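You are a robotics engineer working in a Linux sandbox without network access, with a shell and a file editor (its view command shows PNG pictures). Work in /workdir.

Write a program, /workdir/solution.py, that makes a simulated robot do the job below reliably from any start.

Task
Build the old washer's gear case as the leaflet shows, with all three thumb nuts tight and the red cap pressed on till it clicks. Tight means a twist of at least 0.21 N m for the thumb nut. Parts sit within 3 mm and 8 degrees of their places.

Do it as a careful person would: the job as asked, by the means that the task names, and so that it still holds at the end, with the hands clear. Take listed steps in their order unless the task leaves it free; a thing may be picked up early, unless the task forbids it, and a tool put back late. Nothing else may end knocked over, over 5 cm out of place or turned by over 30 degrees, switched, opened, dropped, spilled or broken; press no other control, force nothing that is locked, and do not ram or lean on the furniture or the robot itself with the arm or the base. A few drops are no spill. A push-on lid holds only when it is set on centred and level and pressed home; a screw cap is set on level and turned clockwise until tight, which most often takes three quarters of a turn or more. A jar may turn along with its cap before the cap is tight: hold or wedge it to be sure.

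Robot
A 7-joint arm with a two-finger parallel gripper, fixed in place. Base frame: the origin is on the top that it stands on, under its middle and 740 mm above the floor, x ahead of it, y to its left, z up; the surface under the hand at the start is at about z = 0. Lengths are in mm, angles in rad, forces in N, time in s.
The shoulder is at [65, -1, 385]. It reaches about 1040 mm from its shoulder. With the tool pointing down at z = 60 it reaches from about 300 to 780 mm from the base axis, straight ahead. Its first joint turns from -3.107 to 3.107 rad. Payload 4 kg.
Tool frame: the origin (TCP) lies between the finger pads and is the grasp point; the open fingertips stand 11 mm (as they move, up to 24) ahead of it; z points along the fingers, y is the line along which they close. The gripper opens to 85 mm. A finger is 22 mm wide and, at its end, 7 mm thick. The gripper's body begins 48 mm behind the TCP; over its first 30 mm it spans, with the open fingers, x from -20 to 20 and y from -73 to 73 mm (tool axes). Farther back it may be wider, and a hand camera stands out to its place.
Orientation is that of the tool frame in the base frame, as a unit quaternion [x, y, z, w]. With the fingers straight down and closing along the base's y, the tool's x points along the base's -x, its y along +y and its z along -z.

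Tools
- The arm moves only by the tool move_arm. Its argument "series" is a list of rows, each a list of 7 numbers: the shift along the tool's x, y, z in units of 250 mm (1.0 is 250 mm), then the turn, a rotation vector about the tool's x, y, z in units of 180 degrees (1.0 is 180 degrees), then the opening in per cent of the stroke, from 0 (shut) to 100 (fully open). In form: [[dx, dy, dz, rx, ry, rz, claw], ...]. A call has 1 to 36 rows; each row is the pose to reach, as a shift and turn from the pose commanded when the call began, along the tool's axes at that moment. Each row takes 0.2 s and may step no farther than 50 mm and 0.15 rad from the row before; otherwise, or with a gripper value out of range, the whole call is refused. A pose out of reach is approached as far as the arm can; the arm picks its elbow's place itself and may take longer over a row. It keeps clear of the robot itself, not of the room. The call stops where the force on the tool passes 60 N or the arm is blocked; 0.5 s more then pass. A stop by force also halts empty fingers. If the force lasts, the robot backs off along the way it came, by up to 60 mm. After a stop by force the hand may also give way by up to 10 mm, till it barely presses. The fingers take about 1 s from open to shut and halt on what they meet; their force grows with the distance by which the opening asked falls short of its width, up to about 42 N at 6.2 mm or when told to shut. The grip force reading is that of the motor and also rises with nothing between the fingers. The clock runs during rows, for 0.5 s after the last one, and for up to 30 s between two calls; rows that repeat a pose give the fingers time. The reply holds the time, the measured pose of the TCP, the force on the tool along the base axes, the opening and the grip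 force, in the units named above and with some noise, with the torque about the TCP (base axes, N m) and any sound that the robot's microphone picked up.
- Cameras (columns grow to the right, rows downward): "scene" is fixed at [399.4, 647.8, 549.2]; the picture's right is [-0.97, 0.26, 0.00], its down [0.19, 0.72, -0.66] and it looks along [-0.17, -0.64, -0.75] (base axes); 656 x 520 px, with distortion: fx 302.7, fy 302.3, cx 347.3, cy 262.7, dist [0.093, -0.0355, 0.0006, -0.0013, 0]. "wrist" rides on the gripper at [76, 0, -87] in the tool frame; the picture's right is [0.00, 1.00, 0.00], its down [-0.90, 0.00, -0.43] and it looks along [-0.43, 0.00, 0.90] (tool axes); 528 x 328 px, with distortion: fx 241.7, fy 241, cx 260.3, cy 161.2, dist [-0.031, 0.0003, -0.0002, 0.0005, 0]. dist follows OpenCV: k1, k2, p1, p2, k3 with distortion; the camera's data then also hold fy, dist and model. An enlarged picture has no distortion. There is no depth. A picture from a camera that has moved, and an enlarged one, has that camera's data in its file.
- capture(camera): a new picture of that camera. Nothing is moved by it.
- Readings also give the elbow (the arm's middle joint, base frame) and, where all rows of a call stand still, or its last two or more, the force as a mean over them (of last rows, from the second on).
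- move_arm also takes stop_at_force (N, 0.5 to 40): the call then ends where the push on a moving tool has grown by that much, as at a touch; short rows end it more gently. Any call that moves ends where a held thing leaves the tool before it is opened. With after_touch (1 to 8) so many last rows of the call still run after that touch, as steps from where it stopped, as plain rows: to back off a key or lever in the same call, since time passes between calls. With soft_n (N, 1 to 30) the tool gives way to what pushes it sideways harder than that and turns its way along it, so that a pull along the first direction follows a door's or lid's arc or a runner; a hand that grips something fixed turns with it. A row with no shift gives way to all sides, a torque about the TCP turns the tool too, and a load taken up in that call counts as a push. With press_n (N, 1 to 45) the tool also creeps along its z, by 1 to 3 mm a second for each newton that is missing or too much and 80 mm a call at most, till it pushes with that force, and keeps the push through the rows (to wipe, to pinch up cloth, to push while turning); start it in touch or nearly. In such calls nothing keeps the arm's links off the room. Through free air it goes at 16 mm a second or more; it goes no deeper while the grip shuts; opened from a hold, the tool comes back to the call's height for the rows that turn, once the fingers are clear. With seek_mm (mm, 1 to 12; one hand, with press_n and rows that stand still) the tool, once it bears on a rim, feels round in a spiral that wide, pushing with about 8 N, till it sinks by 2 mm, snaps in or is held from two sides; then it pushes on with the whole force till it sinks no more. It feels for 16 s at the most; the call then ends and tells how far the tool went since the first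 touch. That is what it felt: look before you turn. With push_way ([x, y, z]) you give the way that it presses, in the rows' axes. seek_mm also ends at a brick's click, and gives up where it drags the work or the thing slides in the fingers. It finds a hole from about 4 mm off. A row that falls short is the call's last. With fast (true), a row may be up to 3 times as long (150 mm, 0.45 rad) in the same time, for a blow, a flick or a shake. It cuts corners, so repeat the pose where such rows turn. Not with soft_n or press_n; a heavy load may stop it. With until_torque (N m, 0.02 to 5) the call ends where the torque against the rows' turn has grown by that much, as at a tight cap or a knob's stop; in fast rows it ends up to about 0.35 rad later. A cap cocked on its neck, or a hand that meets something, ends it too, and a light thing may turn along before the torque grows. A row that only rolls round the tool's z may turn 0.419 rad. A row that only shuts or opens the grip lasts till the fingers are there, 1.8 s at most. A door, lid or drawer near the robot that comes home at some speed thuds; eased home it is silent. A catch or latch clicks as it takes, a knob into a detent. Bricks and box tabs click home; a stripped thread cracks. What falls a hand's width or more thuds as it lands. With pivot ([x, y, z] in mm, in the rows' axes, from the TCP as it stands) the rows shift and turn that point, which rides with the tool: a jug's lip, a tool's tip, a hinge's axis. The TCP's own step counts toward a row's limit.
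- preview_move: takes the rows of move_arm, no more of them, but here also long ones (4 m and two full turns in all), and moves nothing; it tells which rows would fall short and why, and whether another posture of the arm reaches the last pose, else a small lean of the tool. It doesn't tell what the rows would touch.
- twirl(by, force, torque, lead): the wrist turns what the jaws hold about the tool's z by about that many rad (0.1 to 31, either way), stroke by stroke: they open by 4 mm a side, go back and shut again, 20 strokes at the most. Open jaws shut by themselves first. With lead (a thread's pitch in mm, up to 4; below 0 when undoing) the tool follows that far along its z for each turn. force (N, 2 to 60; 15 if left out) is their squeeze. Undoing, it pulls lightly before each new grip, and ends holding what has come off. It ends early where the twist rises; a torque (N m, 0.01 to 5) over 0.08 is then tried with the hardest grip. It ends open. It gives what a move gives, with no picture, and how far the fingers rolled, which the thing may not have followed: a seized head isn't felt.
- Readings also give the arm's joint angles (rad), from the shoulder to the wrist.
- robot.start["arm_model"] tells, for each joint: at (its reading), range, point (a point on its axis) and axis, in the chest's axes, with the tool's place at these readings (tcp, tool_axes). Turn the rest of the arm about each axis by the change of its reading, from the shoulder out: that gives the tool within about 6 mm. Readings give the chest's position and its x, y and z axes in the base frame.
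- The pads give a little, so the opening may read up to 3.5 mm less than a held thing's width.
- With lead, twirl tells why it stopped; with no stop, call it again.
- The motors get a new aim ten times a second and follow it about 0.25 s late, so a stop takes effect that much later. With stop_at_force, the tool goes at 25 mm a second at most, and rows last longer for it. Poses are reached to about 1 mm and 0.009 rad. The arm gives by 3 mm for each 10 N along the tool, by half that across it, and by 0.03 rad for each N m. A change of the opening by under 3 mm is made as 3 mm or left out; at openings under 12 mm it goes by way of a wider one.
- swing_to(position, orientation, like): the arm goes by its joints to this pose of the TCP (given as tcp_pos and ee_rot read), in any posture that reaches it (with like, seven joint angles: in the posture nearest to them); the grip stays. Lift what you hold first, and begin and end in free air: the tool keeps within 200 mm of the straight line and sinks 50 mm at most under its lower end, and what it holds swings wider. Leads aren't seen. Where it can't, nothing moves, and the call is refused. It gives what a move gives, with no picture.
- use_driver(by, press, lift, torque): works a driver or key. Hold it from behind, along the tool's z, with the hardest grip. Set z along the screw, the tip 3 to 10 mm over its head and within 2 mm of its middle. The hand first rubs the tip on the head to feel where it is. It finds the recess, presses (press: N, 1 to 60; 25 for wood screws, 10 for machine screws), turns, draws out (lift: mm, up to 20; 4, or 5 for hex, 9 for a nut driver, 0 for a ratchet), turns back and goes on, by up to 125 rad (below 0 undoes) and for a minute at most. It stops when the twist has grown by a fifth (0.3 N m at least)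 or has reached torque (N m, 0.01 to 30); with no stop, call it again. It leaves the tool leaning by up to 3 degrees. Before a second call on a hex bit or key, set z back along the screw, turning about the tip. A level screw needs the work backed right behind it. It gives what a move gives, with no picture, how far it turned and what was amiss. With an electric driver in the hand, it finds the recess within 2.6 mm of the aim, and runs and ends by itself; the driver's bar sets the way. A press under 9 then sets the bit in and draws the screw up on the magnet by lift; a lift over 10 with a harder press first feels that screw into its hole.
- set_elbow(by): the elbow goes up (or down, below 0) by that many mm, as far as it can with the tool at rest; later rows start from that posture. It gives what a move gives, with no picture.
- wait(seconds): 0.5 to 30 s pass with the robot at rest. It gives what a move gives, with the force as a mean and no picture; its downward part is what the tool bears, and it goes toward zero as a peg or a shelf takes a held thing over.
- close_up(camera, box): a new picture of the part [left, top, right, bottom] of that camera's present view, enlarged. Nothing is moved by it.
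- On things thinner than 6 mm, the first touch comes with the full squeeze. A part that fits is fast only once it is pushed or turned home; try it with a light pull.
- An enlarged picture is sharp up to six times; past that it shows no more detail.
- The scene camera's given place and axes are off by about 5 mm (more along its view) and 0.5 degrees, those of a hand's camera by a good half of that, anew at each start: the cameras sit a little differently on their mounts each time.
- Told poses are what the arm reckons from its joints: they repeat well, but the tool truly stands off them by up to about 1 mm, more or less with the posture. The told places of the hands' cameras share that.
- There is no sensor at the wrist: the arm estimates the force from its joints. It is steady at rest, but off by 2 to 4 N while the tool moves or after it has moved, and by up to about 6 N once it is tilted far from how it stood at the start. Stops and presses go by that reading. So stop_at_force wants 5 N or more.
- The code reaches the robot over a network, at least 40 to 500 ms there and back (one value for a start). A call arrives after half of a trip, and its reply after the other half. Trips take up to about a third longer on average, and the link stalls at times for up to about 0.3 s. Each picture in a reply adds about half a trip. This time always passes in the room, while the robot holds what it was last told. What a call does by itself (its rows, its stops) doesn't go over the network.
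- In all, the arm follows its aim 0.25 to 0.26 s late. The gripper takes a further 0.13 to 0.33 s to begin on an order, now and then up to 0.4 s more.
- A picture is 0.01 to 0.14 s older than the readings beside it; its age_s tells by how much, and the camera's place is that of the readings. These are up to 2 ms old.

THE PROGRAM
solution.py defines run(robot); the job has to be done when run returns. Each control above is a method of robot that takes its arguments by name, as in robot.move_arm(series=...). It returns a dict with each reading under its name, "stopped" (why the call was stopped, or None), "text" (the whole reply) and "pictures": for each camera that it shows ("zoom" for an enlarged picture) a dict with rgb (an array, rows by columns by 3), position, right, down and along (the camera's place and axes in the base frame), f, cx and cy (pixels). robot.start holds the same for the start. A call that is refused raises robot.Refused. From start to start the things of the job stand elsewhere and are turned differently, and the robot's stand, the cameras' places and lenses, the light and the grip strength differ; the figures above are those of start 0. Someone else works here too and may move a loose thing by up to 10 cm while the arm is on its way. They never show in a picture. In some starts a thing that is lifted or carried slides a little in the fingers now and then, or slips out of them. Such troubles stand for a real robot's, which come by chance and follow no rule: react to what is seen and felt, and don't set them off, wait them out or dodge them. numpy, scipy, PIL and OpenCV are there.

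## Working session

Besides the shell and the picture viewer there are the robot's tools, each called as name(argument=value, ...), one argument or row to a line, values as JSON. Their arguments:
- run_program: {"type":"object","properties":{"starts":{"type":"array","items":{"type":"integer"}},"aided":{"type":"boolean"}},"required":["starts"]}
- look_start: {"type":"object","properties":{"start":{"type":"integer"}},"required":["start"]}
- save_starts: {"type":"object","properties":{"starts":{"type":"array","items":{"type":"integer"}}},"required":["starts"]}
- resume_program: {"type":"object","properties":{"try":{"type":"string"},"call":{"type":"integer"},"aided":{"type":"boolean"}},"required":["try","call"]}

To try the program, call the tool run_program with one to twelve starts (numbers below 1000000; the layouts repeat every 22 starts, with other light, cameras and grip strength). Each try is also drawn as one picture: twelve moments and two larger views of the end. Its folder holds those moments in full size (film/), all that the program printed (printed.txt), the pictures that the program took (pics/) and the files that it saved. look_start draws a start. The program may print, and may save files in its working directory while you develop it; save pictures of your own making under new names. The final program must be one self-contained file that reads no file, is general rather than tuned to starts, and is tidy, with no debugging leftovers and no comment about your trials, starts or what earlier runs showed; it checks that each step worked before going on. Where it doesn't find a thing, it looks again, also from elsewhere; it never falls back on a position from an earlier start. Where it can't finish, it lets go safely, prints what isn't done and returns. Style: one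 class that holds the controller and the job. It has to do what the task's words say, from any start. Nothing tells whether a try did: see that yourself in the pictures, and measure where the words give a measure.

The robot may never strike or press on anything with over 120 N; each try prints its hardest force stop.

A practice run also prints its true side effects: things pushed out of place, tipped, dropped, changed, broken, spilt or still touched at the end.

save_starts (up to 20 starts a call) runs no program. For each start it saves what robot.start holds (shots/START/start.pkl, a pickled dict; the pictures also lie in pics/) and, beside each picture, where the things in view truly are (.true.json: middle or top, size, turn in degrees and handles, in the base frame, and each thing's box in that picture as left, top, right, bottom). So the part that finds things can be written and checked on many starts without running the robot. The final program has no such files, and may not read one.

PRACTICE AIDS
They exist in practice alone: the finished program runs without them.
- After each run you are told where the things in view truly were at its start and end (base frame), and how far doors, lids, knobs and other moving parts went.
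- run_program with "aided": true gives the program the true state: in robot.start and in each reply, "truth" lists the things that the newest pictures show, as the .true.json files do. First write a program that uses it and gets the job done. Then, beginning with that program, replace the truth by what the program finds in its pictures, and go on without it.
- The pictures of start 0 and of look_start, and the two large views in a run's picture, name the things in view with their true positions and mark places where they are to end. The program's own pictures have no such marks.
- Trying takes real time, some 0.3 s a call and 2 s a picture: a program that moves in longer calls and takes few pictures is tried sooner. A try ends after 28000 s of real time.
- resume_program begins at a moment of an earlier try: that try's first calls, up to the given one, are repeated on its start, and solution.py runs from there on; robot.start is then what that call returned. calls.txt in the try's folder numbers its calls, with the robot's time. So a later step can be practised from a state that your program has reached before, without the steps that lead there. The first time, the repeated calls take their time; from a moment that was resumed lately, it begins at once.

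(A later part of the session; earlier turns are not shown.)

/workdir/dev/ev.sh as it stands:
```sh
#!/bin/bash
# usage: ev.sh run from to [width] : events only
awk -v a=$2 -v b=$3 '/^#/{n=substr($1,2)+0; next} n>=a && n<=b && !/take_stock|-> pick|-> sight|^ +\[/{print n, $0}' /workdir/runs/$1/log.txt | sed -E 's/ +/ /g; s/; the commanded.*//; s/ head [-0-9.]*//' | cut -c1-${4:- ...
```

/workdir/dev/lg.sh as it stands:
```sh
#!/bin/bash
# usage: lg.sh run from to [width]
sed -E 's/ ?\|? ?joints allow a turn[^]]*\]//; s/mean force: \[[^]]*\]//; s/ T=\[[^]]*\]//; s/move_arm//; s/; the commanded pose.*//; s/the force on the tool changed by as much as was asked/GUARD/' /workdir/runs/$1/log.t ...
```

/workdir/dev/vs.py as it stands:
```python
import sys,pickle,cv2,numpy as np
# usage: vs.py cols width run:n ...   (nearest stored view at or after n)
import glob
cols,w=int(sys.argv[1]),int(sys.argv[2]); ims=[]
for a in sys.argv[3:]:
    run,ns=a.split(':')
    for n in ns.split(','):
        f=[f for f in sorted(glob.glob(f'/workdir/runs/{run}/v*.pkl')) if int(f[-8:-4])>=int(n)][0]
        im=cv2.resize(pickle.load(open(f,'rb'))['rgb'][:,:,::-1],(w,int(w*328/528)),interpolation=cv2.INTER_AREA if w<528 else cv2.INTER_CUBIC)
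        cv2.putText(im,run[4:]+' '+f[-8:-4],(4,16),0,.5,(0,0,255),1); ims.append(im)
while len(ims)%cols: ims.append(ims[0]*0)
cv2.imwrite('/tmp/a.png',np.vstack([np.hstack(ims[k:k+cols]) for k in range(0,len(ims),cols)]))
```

```bash
cd /workdir && dev/lg.sh 020_start8 255 330 220
```

```text
   fit recognise nut [161.41, 245.24, -7.83] axis [-0.092, -0.207] head 0.1 score 0.36 tint [0.84, 0.14] d=[0.0, -10.1, -19.5]
   fit recognise nut [160.91, 248.07, -1.05] axis [-0.092, -0.207] head 0.1 score 0.56 tint [0.92, 0.32] d=[-0.5, -7.3, -12.7]
  -> locate nut 161,255,12 0.49 ax[-0.09, -0.21, 0.97] => nut 160,256,12 0.44 ax[-0.03, -0.25, 0.97]
#257 t=529 r=4 [19] travel<pick  p=[158.7, 253.8, 80.8] F=[-0.3, -0.4, 0.4] gap=38.1 gf=0.1 j7=1.77 
#258 t=532 r=2 [8] pick<_pick {'stop_at_force': 10} p=[158.5, 254.6, 42.1] F=[-0.8, -0.3, 0.7] gap=38.1 gf=0.1 j7=1.90 
#259 t=533 r=1 [1] grip<pick  p=[158.6, 254.0, 42.0] F=[-0.9, -0.6, 0.6] gap=0.0 gf=33.7 j7=1.90 
  !! pick: Setback the fingers did not close on it
#260 t=534 r=1 [1] withdraw<regroup  p=[159.4, 254.4, 82.1] F=[-0.6, -1.3, 1.0] gap=0.0 gf=33.8 j7=1.88 
#261 t=539 r=3 [19] travel<locate  p=[159.0, 253.8, 81.4] F=[0.0, -1.7, -0.1] gap=34.0 gf=0.0 j7=0.78 
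   fit recognise nut [160.56, 246.38, -7.02] axis [-0.033, -0.247] head 0.8 score 0.40 tint [0.88, 0.14] d=[0.7, -9.4, -18.8]
   fit recognise nut [160.37, 246.35, -4.76] axis [-0.033, -0.247] head 0.8 score 0.52 tint [0.95, 0.32] d=[0.5, -9.4, -16.6]
  -> locate nut 160,256,12 0.44 ax[-0.03, -0.25, 0.97] => nut 158,255,11 0.42 ax[0.08, -0.2, 0.98]
#264 t=544 r=2 [1] travel<pick  p=[159.0, 253.9, 81.5] F=[-0.2, -1.6, -0.3] gap=38.1 gf=0.0 j7=0.78 
#265 t=549 r=4 [22] travel<pick  p=[159.0, 253.4, 82.3] F=[0.3, -0.8, -0.5] gap=38.1 gf=0.1 j7=-1.15 
#266 t=550 r=1 [1] travel<pick  p=[158.9, 253.4, 82.3] F=[0.5, -0.8, -0.6] gap=38.1 gf=0.1 j7=-1.14 
#267 t=552 r=2 [8] pick<_pick {'stop_at_force': 10} p=[158.9, 254.8, 42.7] F=[0.1, -1.0, -0.4] gap=38.1 gf=0.0 j7=-0.78 
#268 t=554 r=1 [1] grip<pick  p=[158.8, 254.7, 42.4] F=[-0.4, -0.8, -0.4] gap=0.0 gf=34.1 j7=-0.78 
  !! pick: Setback the fingers did not close on it
#269 t=556 r=1 [1] withdraw<regroup  p=[159.3, 254.3, 82.5] F=[-0.8, -1.0, 0.0] gap=0.0 gf=33.7 j7=-1.12 
#270 t=557 r=1 [1] travel<locate  p=[159.1, 254.3, 82.5] F=[-0.6, -1.2, -0.2] gap=34.0 gf=0.1 j7=-1.12 
#271 t=562 r=4 [22] travel<locate  p=[158.1, 253.5, 82.3] F=[-0.5, -1.6, -0.9] gap=34.0 gf=0.1 j7=1.95 
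#272 t=563 r=1 [1] travel<locate  p=[158.2, 253.4, 82.2] F=[-0.8, -1.8, -1.1] gap=34.0 gf=0.0 j7=1.95 
   fit recognise nut [158.83, 244.85, -8.84] axis [0.076, -0.198] head 2.2 score 0.39 tint [0.84, 0.18] d=[0.6, -10.3, -20.3]
   fit recognise nut [158.99, 245.44, -5.34] axis [0.076, -0.198] head 2.2 score 0.60 tint [0.93, 0.32] d=[0.7, -9.8, -16.8]
  -> locate nut 158,255,11 0.42 ax[0.08, -0.2, 0.98] => nut 156,254,12 0.39 ax[0.21, -0.14, 0.97]
  !! pick: Setback the place is out of reach
#275 t=568 r=2 [3] travel<locate  p=[158.4, 252.6, 81.3] F=[-0.6, -1.7, -1.0] gap=34.0 gf=0.0 j7=1.97 
   fit recognise nut [157.66, 240.16, -11.89] axis [0.212, -0.138] head 3.7 score 0.34 tint [0.83, 0.07] d=[1.7, -14.0, -23.8]
   fit recognise nut [156.38, 246.78, -1.51] axis [0.212, -0.138] head 3.7 score 0.55 tint [0.89, 0.29] d=[0.4, -7.4, -13.4]
  -> locate nut 156,254,12 0.39 ax[0.21, -0.14, 0.97] => nut 158,255,12 0.39 ax[0.09, -0.2, 0.98]
#278 t=576 r=4 [18] travel<pick  p=[160.2, 253.2, 81.4] F=[-0.4, -1.0, 0.4] gap=38.1 gf=0.1 j7=0.07 
#279 t=578 r=2 [9] pick<_pick {'stop_at_force': 10} p=[160.3, 253.1, 40.8] F=[0.1, -0.9, 0.4] gap=38.1 gf=0.0 j7=0.29 
#280 t=580 r=1 [1] grip<pick  p=[160.3, 253.0, 40.8] F=[0.3, -1.1, 0.3] gap=0.0 gf=33.5 j7=0.29 
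  !! pick: Setback the fingers did not close on it
#281 t=581 r=1 [1] withdraw<regroup  p=[160.3, 253.3, 82.2] F=[0.3, -1.2, -0.3] gap=0.0 gf=34.2 j7=0.07 
#282 t=586 r=4 [18] travel<locate  p=[158.9, 253.8, 81.7] F=[-0.4, -1.3, 0.7] gap=34.0 gf=0.0 j7=1.93 
   fit recognise nut [159.06, 243.24, -11.72] axis [0.092, -0.2] head 1.9 score 0.37 tint [0.85, 0.18] d=[1.2, -11.8, -23.3]
   fit recognise nut [158.8, 246.47, -3.76] axis [0.092, -0.2] head 1.9 score 0.58 tint [0.94, 0.32] d=[0.9, -8.6, -15.3]
  -> locate nut 158,255,12 0.39 ax[0.09, -0.2, 0.98] => nut 162,254,13 0.27 ax[-0.13, -0.09, 0.99]
#285 t=592 r=2 [7] travel<pick  p=[161.4, 253.7, 80.5] F=[0.6, -2.2, 0.0] gap=38.1 gf=0.1 j7=2.50 
#286 t=594 r=1 [8] pick<_pick {'stop_at_force': 10} p=[161.3, 253.8, 62.5] F=[0.2, -1.0, -0.3] gap=38.1 gf=0.0 j7=2.73 out of reach, approached as far as the arm can: row 5 (row 5: the arm would meet the robot's body; sh
  !! pick: Setback a pose was out of reach
#287 t=598 r=2 [5] untwist<regroup  p=[161.5, 253.8, 280.1] F=[-0.1, -0.7, -0.4] gap=38.1 gf=0.0 j7=3.06 
#288 t=600 r=1 [6] untwist<regroup  p=[295.3, 373.9, 279.3] F=[0.9, -0.7, 0.0] gap=38.1 gf=0.1 j7=3.06 out of reach, approached as far as the arm can: row 5 (row 5: joint 6, 7 at its end (1 is at the shoulder); short by 
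#289 t=616 r=10 swing_to[0] untwist<regroup {'position': [351.99993896484375, 423.9999542236328, 280.0], 'like': [1.1, 0.6, -0.199, 1.403, 0.122, 1.15, 1.827], 'orientation': [0.7071067811865477, 0.7071067811865475, 4.32
  -> untwist None
#290 t=619 r=2 [11] travel<locate  p=[160.8, 253.6, 81.0] F=[0.6, -1.1, 1.1] gap=34.0 gf=0.0 j7=1.36 
   fit recognise nut [161.6, 238.95, -13.47] axis [-0.134, -0.088] head -0.5 score 0.43 tint [0.92, 0.07] d=[-0.6, -15.4, -26.5]
   fit recognise nut [161.86, 241.51, -10.2] axis [-0.134, -0.088] head -0.5 score 0.67 tint [0.95, 0.29] d=[-0.3, -12.8, -23.2]
  -> locate nut 162,254,13 0.27 ax[-0.13, -0.09, 0.99] => nut 163,253,11 0.32 ax[-0.16, -0.08, 0.98]
#293 t=624 r=2 [3] travel<poise  p=[168.7, 257.6, 80.8] F=[0.3, -1.7, 0.8] gap=34.0 gf=0.1 j7=1.36 
#294 t=626 r=1 [1] grip<poise  p=[168.6, 257.4, 80.7] F=[0.1, -1.7, 0.9] gap=0.0 gf=33.4 j7=1.36 
#295 t=626 r=1 [1] poise<drag  p=[168.1, 257.2, 59.6] F=[-0.6, -1.8, -0.1] gap=0.0 gf=33.6 j7=1.44 
#296 t=628 r=2 [5] drag<pick {'stop_at_force': 7} p=[169.1, 257.1, 47.3] F=[-1.7, -1.9, -1.0] gap=0.0 gf=33.9 j7=1.40 
#297 t=629 r=1 [1] drag<pick  p=[169.3, 257.2, 44.1] F=[-1.6, -1.7, -0.6] gap=0.0 gf=33.4 j7=1.40 
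#298 t=631 r=2 [6] drag<pick {'stop_at_force': 15} p=[148.9, 264.9, 44.0] F=[-1.5, -2.3, 0.3] gap=0.0 gf=33.2 j7=1.36 
  !! pick: Setback it had to be drawn to where there is more room
#299 t=633 r=1 [1] withdraw<regroup  p=[149.1, 265.1, 82.2] F=[-0.8, -1.1, 0.1] gap=0.0 gf=34.1 j7=1.42 
#300 t=637 r=3 [7] travel<overview  p=[148.7, 284.5, 292.8] F=[-1.0, -2.0, -0.4] gap=85.2 gf=0.1 j7=0.34 
  -> take_stock bearing 527,472,8 0.75; bush 650,414,8 0.77; bush 595,414,8 0.62; bush 540,414,8 0.53; cap 490,264,8 0.69; cover 160,315,8 0.51; nut 635,471,8 0.80; nut 685,471,8 0.67; planet 91,464,8 0.66; planet 29,464
  -> fallen 301 [149.0, 265.0, 8.0] nut 160,252,10 0.35 ax[-0.02, -0.33, 0.94]; nut 311,410,21 0.26 ax[0.48, -0.86, 0.16]; nut 275,330,19 0.25 ax[0.91, 0.22, 0.35]; nut 101,165,23 0.22 ax[1.0, 0.0, -0.1]; nut 189,287,20 
#302 t=646 r=5 [8] travel<locate  p=[159.1, 250.9, 80.9] F=[0.5, -2.1, 1.1] gap=34.3 gf=0.1 j7=0.66 
   fit recognise nut [160.59, 249.31, -4.61] axis [-0.016, -0.33] head -0.3 score 0.34 tint [0.64, 0.18] d=[1.1, -3.7, -17.2]
   fit recognise nut [159.58, 257.32, 13.0] axis [-0.016, -0.33] head -0.3 score 0.51 tint [0.89, 0.04] d=[0.1, 4.3, 0.4]
  -> locate nut 160,253,13 0.35 ax[-0.02, -0.33, 0.94] => nut 159,256,12 0.51 ax[0.03, -0.26, 0.96]
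  -> search None
#305 t=651 r=2 [3] travel<locate  p=[158.4, 254.3, 81.1] F=[0.2, -2.1, 0.7] gap=34.3 gf=0.0 j7=0.66 
   fit recognise nut [159.41, 249.86, -1.32] axis [0.033, -0.26] head 0.9 score 0.37 tint [0.78, 0.11] d=[0.5, -5.8, -13.2]
   fit recognise nut [159.46, 247.77, -2.84] axis [0.033, -0.26] head 0.9 score 0.51 tint [0.92, 0.32] d=[0.6, -7.9, -14.8]
  -> locate nut 159,256,12 0.51 ax[0.03, -0.26, 0.96] => nut 162,254,13 0.27 ax[-0.13, -0.08, 0.99]
#308 t=657 r=3 [11] travel<pick  p=[159.9, 254.6, 81.2] F=[-0.1, -0.7, -0.4] gap=38.4 gf=0.1 j7=1.12 
#309 t=659 r=1 [8] pick<_pick {'stop_at_force': 10} p=[159.8, 254.8, 68.5] F=[0.4, -0.7, 0.0] gap=38.4 gf=0.0 j7=1.11 out of reach, approached as far as the arm can: row 4 (row 4: the arm would meet the robot's body; sho
  !! pick: Setback a pose was out of reach
#310 t=661 r=1 [5] untwist<regroup  p=[158.7, 255.0, 281.1] F=[-0.5, -1.3, -0.2] gap=38.4 gf=0.1 j7=1.26 
#311 t=663 r=1 [6] untwist<regroup  p=[352.3, 423.3, 280.0] F=[-0.2, -1.7, 0.1] gap=38.4 gf=0.1 j7=1.59 
#312 t=666 r=2 swing_to[0] untwist<regroup {'position': [351.99993896484375, 423.9999542236328, 280.0], 'like': [1.1, 0.6, -0.199, 1.403, 0.122, 1.15, 1.827], 'orientation': [0.7071067811865477, 0.7071067811865475, 4.329
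  -> untwist None
#313 t=669 r=2 [11] travel<locate  p=[161.4, 252.3, 80.0] F=[-0.2, -1.7, 0.9] gap=34.3 gf=0.1 j7=1.35 
   fit recognise nut [161.59, 239.6, -12.25] axis [-0.133, -0.084] head -0.8 score 0.41 tint [0.88, 0.07] d=[-0.4, -14.6, -25.2]
   fit recognise nut [162.03, 242.54, -8.66] axis [-0.133, -0.084] head -0.8 score 0.73 tint [0.95, 0.32] d=[0.1, -11.7, -21.7]
  -> locate nut 162,254,13 0.27 ax[-0.13, -0.08, 0.99] => nut 162,254,13 0.32
#316 t=677 r=3 [15] travel<pick  p=[160.4, 253.3, 80.0] F=[0.0, -1.8, 0.2] gap=38.4 gf=0.1 j7=2.05 
#317 t=679 r=2 [8] pick<_pick {'stop_at_force': 10} p=[160.7, 253.1, 42.6] F=[-1.4, -1.1, -0.1] gap=38.4 gf=0.2 j7=2.11 
#318 t=681 r=1 [1] grip<pick  p=[160.7, 253.1, 42.8] F=[-1.5, -1.3, 0.1] gap=0.0 gf=34.2 j7=2.11 
  !! pick: Setback the fingers did not close on it
#319 t=682 r=1 [1] withdraw<regroup  p=[160.9, 253.4, 81.8] F=[-0.6, -1.2, -0.7] gap=0.0 gf=33.4 j7=2.10 
#320 t=686 r=3 [15] travel<locate  p=[160.9, 252.9, 82.0] F=[-0.1, -1.2, 0.0] gap=34.0 gf=0.0 j7=1.24 
   fit recognise nut [161.68, 239.26, -13.25] axis [-0.12, -0.074] head -0.5 score 0.43 tint [0.89, 0.07] d=[-0.4, -14.5, -26.1]
   fit recognise nut [161.91, 242.18, -9.49] axis [-0.12, -0.074] head -0.5 score 0.73 tint [0.95, 0.29] d=[-0.2, -11.6, -22.3]
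  -> locate nut 162,254,13 0.32 => nut 158,255,12 0.45 ax[0.1, -0.21, 0.97]
#323 t=691 r=2 [7] travel<poise  p=[154.9, 260.9, 80.8] F=[-0.4, -0.7, -0.8] gap=34.0 gf=0.1 j7=0.94 
#324 t=693 r=1 [1] grip<poise  p=[154.9, 260.9, 80.9] F=[-0.4, -0.6, -0.7] gap=0.0 gf=33.9 j7=0.94 
#325 t=694 r=1 [1] poise<drag  p=[154.4, 261.5, 60.3] F=[-0.1, -1.9, -1.2] gap=0.0 gf=33.5 j7=0.92 
#326 t=696 r=2 [5] drag<pick {'stop_at_force': 7} p=[155.4, 262.0, 47.4] F=[-0.2, -2.2, -0.2] gap=0.0 gf=33.5 j7=0.88 
#327 t=697 r=1 [1] drag<pick  p=[155.3, 262.2, 44.6] F=[0.1, -2.1, 0.0] gap=0.0 gf=33.9 j7=0.87 
#328 t=699 r=2 [6] drag<pick {'stop_at_force': 15} p=[134.8, 269.8, 44.3] F=[0.2, -2.1, -0.4] gap=0.0 gf=33.3 j7=0.83 
  !! pick: Setback it had to be drawn to where there is more room
#329 t=700 r=1 [1] withdraw<regroup  p=[135.0, 270.5, 82.1] F=[-0.2, -1.1, 0.4] gap=0.0 gf=33.5 j7=0.93 
#330 t=706 r=4 [11] travel<overview  p=[134.8, 290.3, 292.5] F=[0.5, -1.2, -0.5] gap=85.2 gf=0.0 j7=0.27 
```

```bash
cd /workdir && dev/lg.sh 020_start8 238 256 420 | grep -v "^#.*travel"; grep -n "SD nut" -A25 runs/020_start8/log.txt | grep -v "travel<" | cut -c1-330
```

```text
   fit height_on sun [351.11, 344.82, 31.85] axis [-0.006, 0.001] head 0.0 score 0.39 tint [1.0, 0.93] d=[0.9, 0.1, 0.3]
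  -> height_on 0.26806843431289806
== install 5 nut at call 238 t=476 real=777
   fit recognise nut [585.17, 471.76, 8.1] axis [0.0, 0.0] head 0.0 score 0.46 tint [0.89, 0.0] d=[0.2, 0.6, 0.5]
  -> locate nut 585,471,8 0.84 => nut 585,472,8 0.44
#242 t=486 r=2 [9] pick<_pick {'stop_at_force': 10} p=[584.7, 470.9, 36.7] F=[1.4, -1.7, 0.2] gap=38.1 gf=0.0 j7=1.59 
#243 t=487 r=4 [1] grip<pick  p=[584.7, 471.0, 37.0] F=[1.4, -1.7, 0.7] gap=27.5 gf=42.2 j7=1.59 
  -> pick None
#244 t=488 r=3 [2] withdraw<_pick  p=[585.0, 471.2, 89.1] F=[1.1, -2.1, 0.5] gap=27.5 gf=42.2 j7=1.58 
#246 t=494 r=3 [1] grip<_pick  p=[272.2, 364.8, 158.9] F=[-1.2, -2.1, -0.6] gap=41.7 gf=0.1 j7=0.93 heard: thud
#247 t=495 r=3 [2] _pick<install  p=[271.9, 364.7, 218.5] F=[-0.4, -1.6, 0.0] gap=41.7 gf=0.0 j7=0.85 
#248 t=495 capture _truthof<_pick {}
DD nut base [272.0, 365.0, 159.0] [([259.0, 370.0, 22.0], 90)]
  -> take_stock bearing 527,472,8 0.75; bush 650,414,8 0.77; bush 595,414,8 0.62; bush 540,414,8 0.53; cap 490,264,8 0.69; cover 160,315,8 0.51; nut 635,471,8 0.80; nut 685,471,8 0.67; planet 91,464,8 0.66; planet 29,464,8 0.64; planet 153,464,8 0.62; pulley 28,345,8 0.79; ring 615,297,8 0.63; seal 23,266,8 0.78
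  -> fallen 250 [272.0, 365.0, 8.0] nut 166,252,9 0.51 ax[-0.15, -0.1, 0.98]; nut 319,415,21 0.16 ax[0.42, -0.89, 0.19]; nut 325,418,21 0.20 ax[0.32, -0.93, 0.19]; nut 336,386,25 0.18 ax[-0.23, 0.95, -0.21]; nut 347,389,24 0.20 ax[-0.0, 0.99, -0.17]; nut 277,338,21 0.25 ax[0.99, 0.11, 0.05]; nut 353,389,24 0.22 ax[0.12, 0.98, -0.14]
  -> fallen 250 [350.0, 345.0, 33.0] nut 314,332,108 0.31 ax[-0.3, -0.86, 0.41]; nut 337,400,102 0.26 ax[0.19, 0.98, -0.1]; nut 318,314,21 0.19 ax[-0.71, -0.67, 0.22]; nut 326,307,65 0.29 ax[-0.22, -0.88, 0.42]; nut 369,321,39 0.16 ax[0.56, -0.68, 0.47]; nut 320,326,57 0.24 ax[-0.51, -0.8, 0.31]; nut 407,364,73 0.30 ax[-0.93, -0.07, -0.35]
  -> fallen 250 [350.0, 345.0, 66.0] nut 324,309,67 0.28 ax[-0.25, -0.87, 0.41]; nut 322,328,60 0.17 ax[-0.6, -0.76, 0.25]; nut 319,330,105 0.26 ax[-0.25, -0.88, 0.42]; nut 352,413,96 0.29 ax[0.4, 0.92, -0.05]; nut 371,401,88 0.31 ax[0.74, 0.64, 0.18]; nut 364,343,73 0.22 ax[-0.83, -0.56, 0.0]; nut 330,405,128 0.27 ax[0.13, 0.98, -0.12]
   fit recognise nut [162.29, 240.19, -14.3] axis [-0.146, -0.099] head -2.4 score 0.42 tint [0.78, 0.07] d=[-3.8, -13.4, -25.5]
   fit recognise nut [162.15, 242.93, -8.21] axis [-0.146, -0.099] head -2.4 score 0.67 tint [0.95, 0.25] d=[-4.0, -10.7, -19.4]
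  -> locate nut 166,254,11 0.51 ax[-0.15, -0.1, 0.98] => nut 161,255,12 0.49 ax[-0.09, -0.21, 0.97]
  -> search None
   fit recognise nut [161.41, 245.24, -7.83] axis [-0.092, -0.207] head 0.1 score 0.36 tint [0.84, 0.14] d=[0.0, -10.1, -19.5]
   fit recognise nut [160.91, 248.07, -1.05] axis [-0.092, -0.207] head 0.1 score 0.56 tint [0.92, 0.32] d=[-0.5, -7.3, -12.7]
  -> locate nut 161,255,12 0.49 ax[-0.09, -0.21, 0.97] => nut 160,256,12 0.44 ax[-0.03, -0.25, 0.97]
693:SD nut slant 1.05
694-#447 t=998 r=2 move_arm[3] withdraw<set_down  p=[248.7, 372.7, 159.4] F=[0.1, -0.6, -0.9] T=[-0.04, 0.08, 0.01] gap=28.1 gf=41.8 j7=0.49 
695-#448 t=998 close_up look<set_down {'box': [206, 168, 328, 243]}
696-   fit measure_held nut [264.83, 368.02, 146.36] axis [-0.965, 0.258] head 96.4 score 0.33 tint [0.77, 0.38] d=[-2.1, 0.3, 0.6]
697-   fit measure_held nut [266.02, 367.52, 145.44] axis [-0.966, 0.259] head 86.4 score 0.31 tint [0.88, 0.38] d=[1.7, -1.0, -3.5]
699-#450 t=1003 r=2 set_elbow[0] raise_elbow<travel {'by': 34.382829526518094} p=[249.5, 373.8, 158.8] F=[-1.1, -1.2, -0.4] T=[0.18, -0.3, -0.09] gap=28.1 gf=41.7 j7=1.49 
707-#458 t=1020 r=3 set_elbow[0] raise_elbow<travel {'by': 58.748122623945505} p=[432.0, 451.9, 159.9] F=[-0.1, -1.1, -1.8] T=[-0.13, -0.22, 0.03] gap=28.1 gf=41.7 j7=-1.99 
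709-#460 t=1027 r=6 move_arm[22] set_down<_sd {'stop_at_force': 8} p=[432.4, 451.5, 55.7] F=[-0.3, -0.4, -3.2] T=[-0.41, -0.28, 0.16] gap=28.1 gf=41.7 j7=-2.23 
710-#461 t=1029 r=8 move_arm[7] set_down<_sd {'stop_at_force': 8} p=[431.7, 452.2, 29.1] F=[0.2, 0.2, -2.5] T=[-0.49, -0.25, -0.05] gap=28.1 gf=42.2 j7=-2.24 stopped in row 7: the force on the tool changed by as much as was asked; the commanded pose now lies on the row's line, as far along as the tool got
711-#462 t=1030 r=9 move_arm[1] release<let_go  p=[431.5, 451.3, 29.1] F=[0.2, 0.2, -3.0] T=[-0.45, -0.21, -0.07] gap=28.1 gf=41.8 j7=-2.24 
712-#463 t=1032 r=9 move_arm[1] grip<release  p=[431.5, 451.2, 29.0] F=[0.2, 0.4, -3.5] T=[-0.46, -0.22, -0.08] gap=34.3 gf=0.0 j7=-2.24 
713-#464 t=1033 r=1 move_arm[3] let_go<set_down  p=[431.8, 451.1, 163.6] F=[1.7, 0.3, -3.2] T=[-0.56, -0.14, -0.11] gap=34.3 gf=0.0 j7=-2.15 
714-#465 t=1033 capture _truthof<_sd {}
715-SD done [432.04, 451.54, 163.54, -0.79, 1.05] []
716-#466 t=1035 r=1 move_arm[2] finish<run  p=[431.8, 451.7, 227.6] F=[0.3, 0.7, -4.4] T=[-0.54, -0.39, -0.08] gap=34.3 gf=0.0 j7=-2.08 
717-== end at call 466 t=1035 real=1365
```

```bash
cd /workdir && python dev/vs.py 3 520 020_start8:254,256,291 020_start4:288,290,295 2>&1 | tail -3; ls runs/020_start8/v02[45]* runs/020_start4/v02[89]*
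```

```text
runs/020_start4/v0288.pkl
runs/020_start4/v0290.pkl
runs/020_start4/v0295.pkl
runs/020_start4/v0296.pkl
runs/020_start8/v0240.pkl
runs/020_start8/v0250.pkl
runs/020_start8/v0252.pkl
runs/020_start8/v0253.pkl
runs/020_start8/v0255.pkl
runs/020_start8/v0256.pkl
```

```bash
cd /workdir && python dev/vs.py 3 520 020_start8:250,252,253 020_start4:288,290,295 2>&1 | tail -3; cat dev/t6.py | head -40; cat dev/t12.py
```

```text
import sys,re,time,pickle,glob; sys.path.insert(0,'/workdir/dev')
from main import *
from t1 import overlay
def lv(run,n):
    p=pickle.load(open(f'/workdir/runs/{run}/v{n:04d}.pkl','rb')); b=Builder.__new__(Builder); b.mount=p['mount']
    T=np.eye(4); T[:3,:3]=p['R']; T[:3,3]=p['tcp']; return b,b.make_view(p,T,p['gap']),p
if __name__=='__main__':
  np.set_printoptions(precision=2,suppress=True)
  for run in sys.argv[3:]:
    for l in open(f'/workdir/runs/{run}/log.txt'):
        if l.startswith('#'): n=int(l.split()[0][1:])
        m=re.match(r'   fit (\w+) ([a-z ]+) \[(.*?)\].*score ([0-9.-]*).*d=\[(.*)\]',l)
        if not m or m.group(1)!=sys.argv[1] or m.group(2) not in sys.argv[2].split(','): continue
        name=m.group(2); pos=np.array(eval(m.group(3))); d=np.array(eval(m.group(5)))
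        b,v,p=lv(run,n); t0=time.time()
        if m.group(1)=='pick': g=frame(pos-d); pose,sc=b.fit(v,name,[g],11,rise=10)
        else:
            g=v.tool@p['held'][1]; pose,sc=b.fit(v,name,[g],6,rise=6,axes=[.1*v.tool[:3,1]]+[.1*v.tool[:3,0]]*(name=='ring'),doubt=.02)
        print(run[4:],n,name,'old',m.group(4),d,'new %.2f'%sc,(pose-g)[:3,3],pose[:2,2],'%.1fs'%(time.time()-t0))
# fallen-part test on the forced-drop pictures
import sys; sys.path.insert(0,'/workdir/dev')
from t6 import *
from multiprocessing import Pool
np.set_printoptions(precision=2,suppress=True,linewidth=200)
cases=[]
for f in sorted(glob.glob('/workdir/runs/*/drop*.pk')):
    d=pickle.load(open(f,'rb')); d['run']=f.split('/')[-2]
    if d['tilt']>4 and d['name']!='cover': cases.append(d)
blank=dict(built=[],loose=[],floor=7.5,mat=cases[0]['mat'],mat_size=cases[0]['mat_size'])
for n in (106,126): cases.append(dict(blank,run='015_start6',name='bush',centre=np.array([502,433,17.]),tilt=97,far=n,near=None))
cases.append(dict(pickle.load(open('/workdir/runs/017_start6/drop01.pk','rb')),run='017_start6',name='sun',centre=np.array([315,478,21.]),tilt=97,far=44,near=47))
cases.append(dict(pickle.load(open('/workdir/runs/017_start7/drop01.pk','rb')),run='017_start7',name='sun',centre=np.array([330,485,21.]),tilt=97,far=107,near=None))
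cases.append(dict(pickle.load(open('/workdir/runs/017_start10/drop01.pk','rb')),run='017_start10',name='sun',centre=np.array([330,485,21.]),tilt=97,far=127,near=None))
def one(d):
    name,c=d['name'],d['centre']; t0=time.time(); out=[]
    def load(n):
        b,v,p=lv(d['run'],n); b.floor=d['floor']; b.mat,b.mat_size=d['mat'],d['mat_size']; b.refuted=[]; b.dbg=1
        b.built=[Thing(*x) for x in d['built'] if x[0] not in('post','stud') or np.linalg.norm(x[1][:2,3]-(350,345))<1 or abs(np.linalg.norm(x[1][:2,3]-(350,345))-71)<1]; b.loose=[Thing(*x) for x in d['loose'] if not x[0]==name=='sun']; return b,v,p
    b,v,p=load(d['far']); spot=np.r_[p['tcp'][0],p['tcp'][1]-20,b.floor]
    found=b.candidates(v,name,spot,171,fallen=True)
    if np.linalg.norm(c[:2]-(350,345))<100:
        for z in (14,36,58): found+=b.candidates(v,name,np.r_[350,345,b.floor+z],85,fallen=True)
    found.sort(key=lambda t:-t.likeness)
    def show(t): return f"[{t.likeness:.2f} d={np.round(middle(t)-c).astype(int).tolist()} tilt {np.degrees(np.arccos(t.pose[2,2])):.0f}{' OV' if any(overlap(t,o) for o in b.built+b.loose) else ''}]"
    s=f"{d['run']} {name} {d['tilt']} {time.time()-t0:.0f}s far: "+' '.join(show(t) for t in found[:4])
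    best=min(found,key=lambda t:np.linalg.norm(middle(t)-c)/40-t.likeness,default=None)
    if best: out.append(overlay(b,v,p['rgb'],name,best.pose,2,f'{best.likeness:.2f}')); u=2*b.project(v,middle(best)); x,y=int(np.clip(u.real-132,0,1056-264)),int(np.clip(u.imag-82,0,656-164)); out[-1]=out[-1][y:y+164,x:x+264]
    if d['near'] and best:
        t0=time.time(); b,v,p=load(d['near']); seen=b.recognise(v,best); k=241/p['f']; q=dict(p,rgb=cv2.resize(p['rgb'],None,fx=k,fy=k,interpolation=cv2.INTER_AREA),f=241,cx=(p['cx']+.5)*k-.5,cy=(p['cy']+.5)*k-.5); w=b.recognise(b.make_view(q,v.tool,v.gap),best); s+='\n      wide '+(show(w) if w else 'None'); s+=f'\n      near {time.time()-t0:.0f}s '+(show(seen) if seen else 'None')
        if seen: out.append(cv2.resize(overlay(b,v,p['rgb'],name,seen.pose,1,f'{seen.likeness:.2f}'),(264,164),interpolation=cv2.INTER_AREA))
    while len(out)<2: out.append(np.zeros((164,264,3),np.uint8))
    return s,np.hstack(out)
if __name__=='__main__':
    cv2.setNumThreads(1)
    if sys.argv[1:]: cases=[d for d in cases if d['name'] in sys.argv[1:] or d['run'][:3] in sys.argv[1:]]
    res=Pool(2).map(one,cases,1); ims=[r[1] for r in res]
    for r in res: print(r[0])
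    while len(ims)%3: ims.append(ims[0]*0)
    cv2.imwrite('/tmp/a.png',np.vstack([np.hstack(ims[k:k+3]) for k in range(0,len(ims),3)]))
```

View /tmp/a.png

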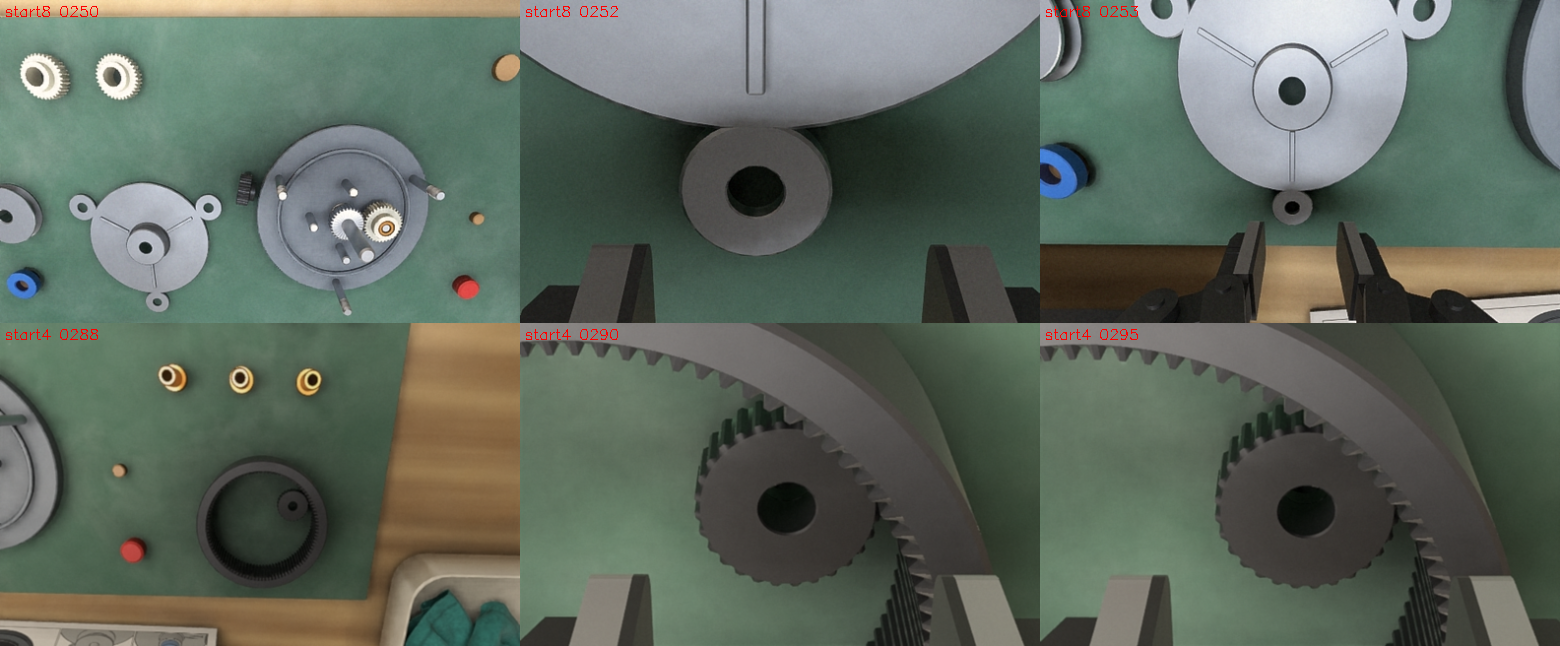

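```bash
cd /workdir && dev/ev.sh 020_start1 110 250 150 | grep -E "locate|!!|DD|SD|install" | cut -c1-150; echo; dev/ev.sh 020_start4 70 150 150 | grep -E "locate|!!|DD|SD|install"
```

```text
112 DD planet base [338.0, 385.0, 136.0] [([325.0, 362.0, 38.0], 90)]
116 -> locate planet 323,351,52 0.41 ax[0.19, 0.93, -0.31] => planet 322,350,37 0.43 ax[0.2, 0.98, -0.0]
118 -> locate planet 322,350,37 0.43 ax[0.2, 0.98, -0.0] => planet 322,349,36 0.38 ax[0.2, 0.98, -0.0]
121 !! pick: Setback the fingers met something beside it
125 -> locate planet 322,349,36 0.38 ax[0.2, 0.98, -0.0] => planet 323,349,36 0.39 ax[0.2, 0.98, 0.0]
128 !! pick: Setback the fingers met something beside it
132 -> locate planet 323,349,36 0.39 ax[0.2, 0.98, 0.0] => planet 322,349,36 0.40 ax[0.2, 0.98, 0.0]
138 !! pick: Setback it had to be drawn to where there is more room
143 -> locate planet 323,348,37 0.46 ax[0.21, 0.98, -0.05] => planet 322,349,36 0.40 ax[0.21, 0.98, 0.0]
145 -> locate planet 322,349,36 0.40 ax[0.21, 0.98, 0.0] => planet 323,349,37 0.39 ax[0.21, 0.98, 0.0]
148 !! pick: Setback the fingers met something beside it
152 -> locate planet 323,349,37 0.39 ax[0.21, 0.98, 0.0] => planet 323,349,38 0.39 ax[0.22, 0.98, 0.0]
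154 !! pick: Setback the fingers met something beside it
157 -> locate planet 323,349,38 0.39 ax[0.22, 0.98, 0.0] => planet 322,349,37 0.39 ax[0.22, 0.98, 0.0]
163 !! pick: Setback it had to be drawn to where there is more room
168 -> locate planet 319,349,37 0.49 ax[0.3, 0.95, -0.03] => planet 319,350,38 0.41 ax[0.31, 0.95, 0.01]
170 -> locate planet 319,350,38 0.41 ax[0.31, 0.95, 0.01] => planet 320,348,36 0.37 ax[0.28, 0.96, 0.0]
173 !! pick: Setback the fingers met something beside it
177 -> locate planet 320,348,36 0.37 ax[0.28, 0.96, 0.0] => planet 320,349,36 0.38 ax[0.28, 0.96, -0.0]
180 !! pick: Setback the fingers met something beside it
184 -> locate planet 320,349,36 0.38 ax[0.28, 0.96, -0.0] => planet 319,349,36 0.38 ax[0.31, 0.95, 0.0]
190 !! pick: Setback it had to be drawn to where there is more room
196 -> locate planet 174,328,54 0.41 ax[-0.48, -0.48, -0.73] => None
199 -> locate planet 321,351,53 0.41 ax[0.3, 0.91, -0.29] => planet 322,348,36 0.50 ax[0.3, 0.95, -0.02]
201 -> locate planet 322,348,36 0.50 ax[0.3, 0.95, -0.02] => planet 322,350,40 0.39 ax[0.3, 0.95, -0.02]
204 !! pick: Setback the fingers met something beside it
208 -> locate planet 322,350,40 0.39 ax[0.3, 0.95, -0.02] => planet 322,350,40 0.38 ax[0.3, 0.95, -0.02]
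211 !! pick: Setback the fingers met something beside it
215 -> locate planet 322,350,40 0.38 ax[0.3, 0.95, -0.02] => planet 322,349,40 0.37 ax[0.3, 0.95, -0.02]
221 !! pick: Setback it had to be drawn to where there is more room
226 -> locate planet 321,359,46 0.51 ax[0.32, 0.85, -0.42] => planet 321,359,44 0.54 ax[0.31, 0.84, -0.45]
228 -> locate planet 321,359,44 0.54 ax[0.31, 0.84, -0.45] => planet 321,359,45 0.53 ax[0.31, 0.83, -0.47]
231 SD planet slant 1.86
243 SD done [207.63, 442.91, 139.4, -0.25, 1.08] []
248 -> locate planet 222,440,18 1.00 ax[0.69, -0.18, 0.7] => planet 216,441,8 0.47

71 -> locate bush 430,473,7 0.57 => bush 430,473,7 0.81
79 DD bush base [366.0, 294.0, 148.0] [([373.0, 324.0, 31.0], 97)]
83 -> locate bush 371,315,52 0.36 ax[0.14, 0.57, -0.81] => bush 370,306,31 0.48 ax[0.17, 0.98, -0.13]
85 -> locate bush 370,306,31 0.48 ax[0.17, 0.98, -0.13] => bush 370,306,31 0.47 ax[0.16, 0.98, -0.13]
87 !! pick: Setback the fingers met something beside it
90 -> locate bush 370,306,31 0.47 ax[0.16, 0.98, -0.13] => bush 371,306,33 0.48 ax[0.16, 0.98, -0.15]
92 !! pick: Setback the fingers met something beside it
95 -> locate bush 371,306,33 0.48 ax[0.16, 0.98, -0.15] => bush 370,305,31 0.47 ax[0.17, 0.98, -0.14]
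101 !! pick: Setback it had to be drawn to where there is more room
106 -> locate bush 382,318,55 0.35 ax[0.23, 0.26, -0.94] => bush 381,310,32 0.50 ax[0.41, 0.9, -0.13]
108 -> locate bush 381,310,32 0.50 ax[0.41, 0.9, -0.13] => bush 381,310,32 0.50 ax[0.42, 0.9, -0.13]
110 !! pick: Setback the fingers met something beside it
113 -> locate bush 381,310,32 0.50 ax[0.42, 0.9, -0.13] => bush 381,310,32 0.50 ax[0.42, 0.9, -0.13]
115 !! pick: Setback the fingers met something beside it
118 -> locate bush 381,310,32 0.50 ax[0.42, 0.9, -0.13] => bush 381,310,32 0.50 ax[0.42, 0.9, -0.13]
124 !! pick: Setback it had to be drawn to where there is more room
130 -> locate bush 576,415,52 0.32 ax[0.19, -0.11, -0.98] => None
132 -> locate bush 382,329,56 0.30 ax[0.21, 0.2, -0.96] => bush 380,320,32 0.53 ax[0.52, 0.85, -0.13]
134 -> locate bush 380,320,32 0.53 ax[0.52, 0.85, -0.13] => bush 380,320,32 0.50 ax[0.52, 0.85, -0.13]
137 SD bush slant 1.56
```

```bash
cd /workdir && for s in 14 15 16; do echo "--- $s"; grep -E "left the tool" runs/020_start$s/log.txt | grep "^#" | sed -E 's/ T=\[[^]]*\]//; s/; the commanded.*//' | cut -c1-230;  grep -E "^== install|-> screw [0-9]|-> press|-> height_on" runs/020_start$s/log.txt | sed -E 's/== install ([0-9]+) ([a-z]+).*/\n\1 \2:/; s/  -> //; s/([0-9]\.[0-9]{2})[0-9]*/\1/' | tr '\n' ' ' | sed 's/  */ /g'; echo; done
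```

```text
--- 14
#90 t=151 r=5 move_arm[13] travel<sight  p=[577.7, 407.2, 148.3] F=[0.3, 0.1, -0.1] gap=0.0 gf=32.2 j7=0.88 stopped in row 4: the held thing left the tool
#155 t=255 r=9 move_arm[1] release<press  p=[350.6, 376.5, 81.6] F=[-0.7, 0.3, 1.2] gap=14.0 gf=0.0 j7=0.58 stopped in row 1: the held thing left the tool
#214 t=338 r=13 move_arm[1] release<press  p=[350.8, 313.9, 81.9] F=[-2.1, -0.4, 3.6] gap=11.6 gf=1.2 j7=0.59 stopped in row 1: the held thing left the tool
#305 t=468 r=15 move_arm[1] release<press  p=[350.4, 344.6, 81.7] F=[-0.3, -0.2, 0.4] gap=15.2 gf=0.0 j7=-0.58 stopped in row 1: the held thing left the tool
 1 bearing: height_on 16.88 press True height_on 0.33 2 bush: height_on 0.14 3 bush: height_on 0.03 4 bush: height_on None height_on -0.03 5 bush: height_on -0.12 6 planet: height_on 18.61 height_on 0.24 7 planet: height_on 2.88 press True height_on -0.10 8 planet: height_on 21.10 height_on 0.41 9 planet: height_on 19.21 press True height_on 0.66 10 sun: height_on -3.04 11 bearing: height_on 63.77 press False height_on 23.12 height_on 0.41 press True height_on 0.84 12 ring: height_on 0.56 13 cover: height_on None height_on -0.18 14 nut: height_on 8.11 15 nut: height_on 8.81 16 nut: height_on 7.87 screw 0.23 screw 0.38 screw 0.23 17 seal: height_on 29.71 press True height_on 0.12 18 pulley: height_on 1.11 19 cap: height_on 1.63 press True height_on 0.65 
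--- 15
#46 t=73 r=4 move_arm[1] release<press  p=[350.7, 344.2, 56.0] F=[-0.7, -2.2, 1.7] gap=15.2 gf=0.3 j7=0.74 stopped in row 1: the held thing left the tool
#271 t=379 r=9 move_arm[2] press<install  p=[351.4, 347.1, 81.8] F=[-0.9, 0.2, 4.3] gap=15.2 gf=0.1 j7=-0.50 stopped in row 2: the held thing left the tool
 1 bearing: height_on 15.68 height_on 0.50 press True height_on 0.46 2 bush: height_on -0.23 3 bush: height_on 0.14 4 bush: height_on 0.03 5 bush: height_on -0.11 6 planet: height_on 0.33 7 planet: height_on -0.21 8 planet: height_on 14.43 press True height_on -0.25 9 planet: height_on 0.32 10 sun: height_on -3.20 11 bearing: height_on 64.66 press False height_on 21.63 height_on 1.08 press True height_on 0.53 12 ring: height_on 0.23 13 cover: height_on -0.05 14 nut: height_on 7.82 15 nut: height_on 8.09 16 nut: height_on 7.85 screw 0.29 screw 0.29 screw 0.46 17 seal: height_on 30.64 press True height_on -0.11 18 pulley: height_on 0.10 19 cap: height_on 1.38 press True height_on 0.10 
--- 16
#46 t=79 r=7 move_arm[1] release<press  p=[351.7, 345.8, 56.2] F=[-1.0, -1.3, 0.1] gap=14.4 gf=0.0 j7=0.48 stopped in row 1: the held thing left the tool
#286 t=437 r=10 move_arm[1] release<press  p=[350.3, 345.4, 82.0] F=[-0.4, 0.7, 2.7] gap=14.9 gf=0.0 j7=-0.74 stopped in row 1: the held thing left the tool
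 1 bearing: height_on 17.02 height_on 0.50 press True height_on -0.23 2 bush: height_on -0.16 3 bush: height_on -0.51 4 bush: height_on -0.36 5 bush: height_on -0.22 6 planet: height_on 0.12 7 planet: height_on 0.28 8 planet: height_on 0.31 9 planet: height_on 2.95 press True height_on -0.29 10 sun: height_on -1.43 11 bearing: height_on 64.01 press False height_on 22.07 height_on 1.19 press True height_on 0.33 12 ring: height_on 0.55 13 cover: height_on -0.00 14 nut: height_on 8.12 15 nut: height_on 8.43 16 nut: height_on 8.24 screw 0.26 screw 0.32 screw 0.18 screw 0.25 17 seal: height_on 33.62 press False height_on 0.04 press True height_on -0.28 18 pulley: height_on -0.81 19 cap: height_on 0.94 press True height_on 0.06 
```

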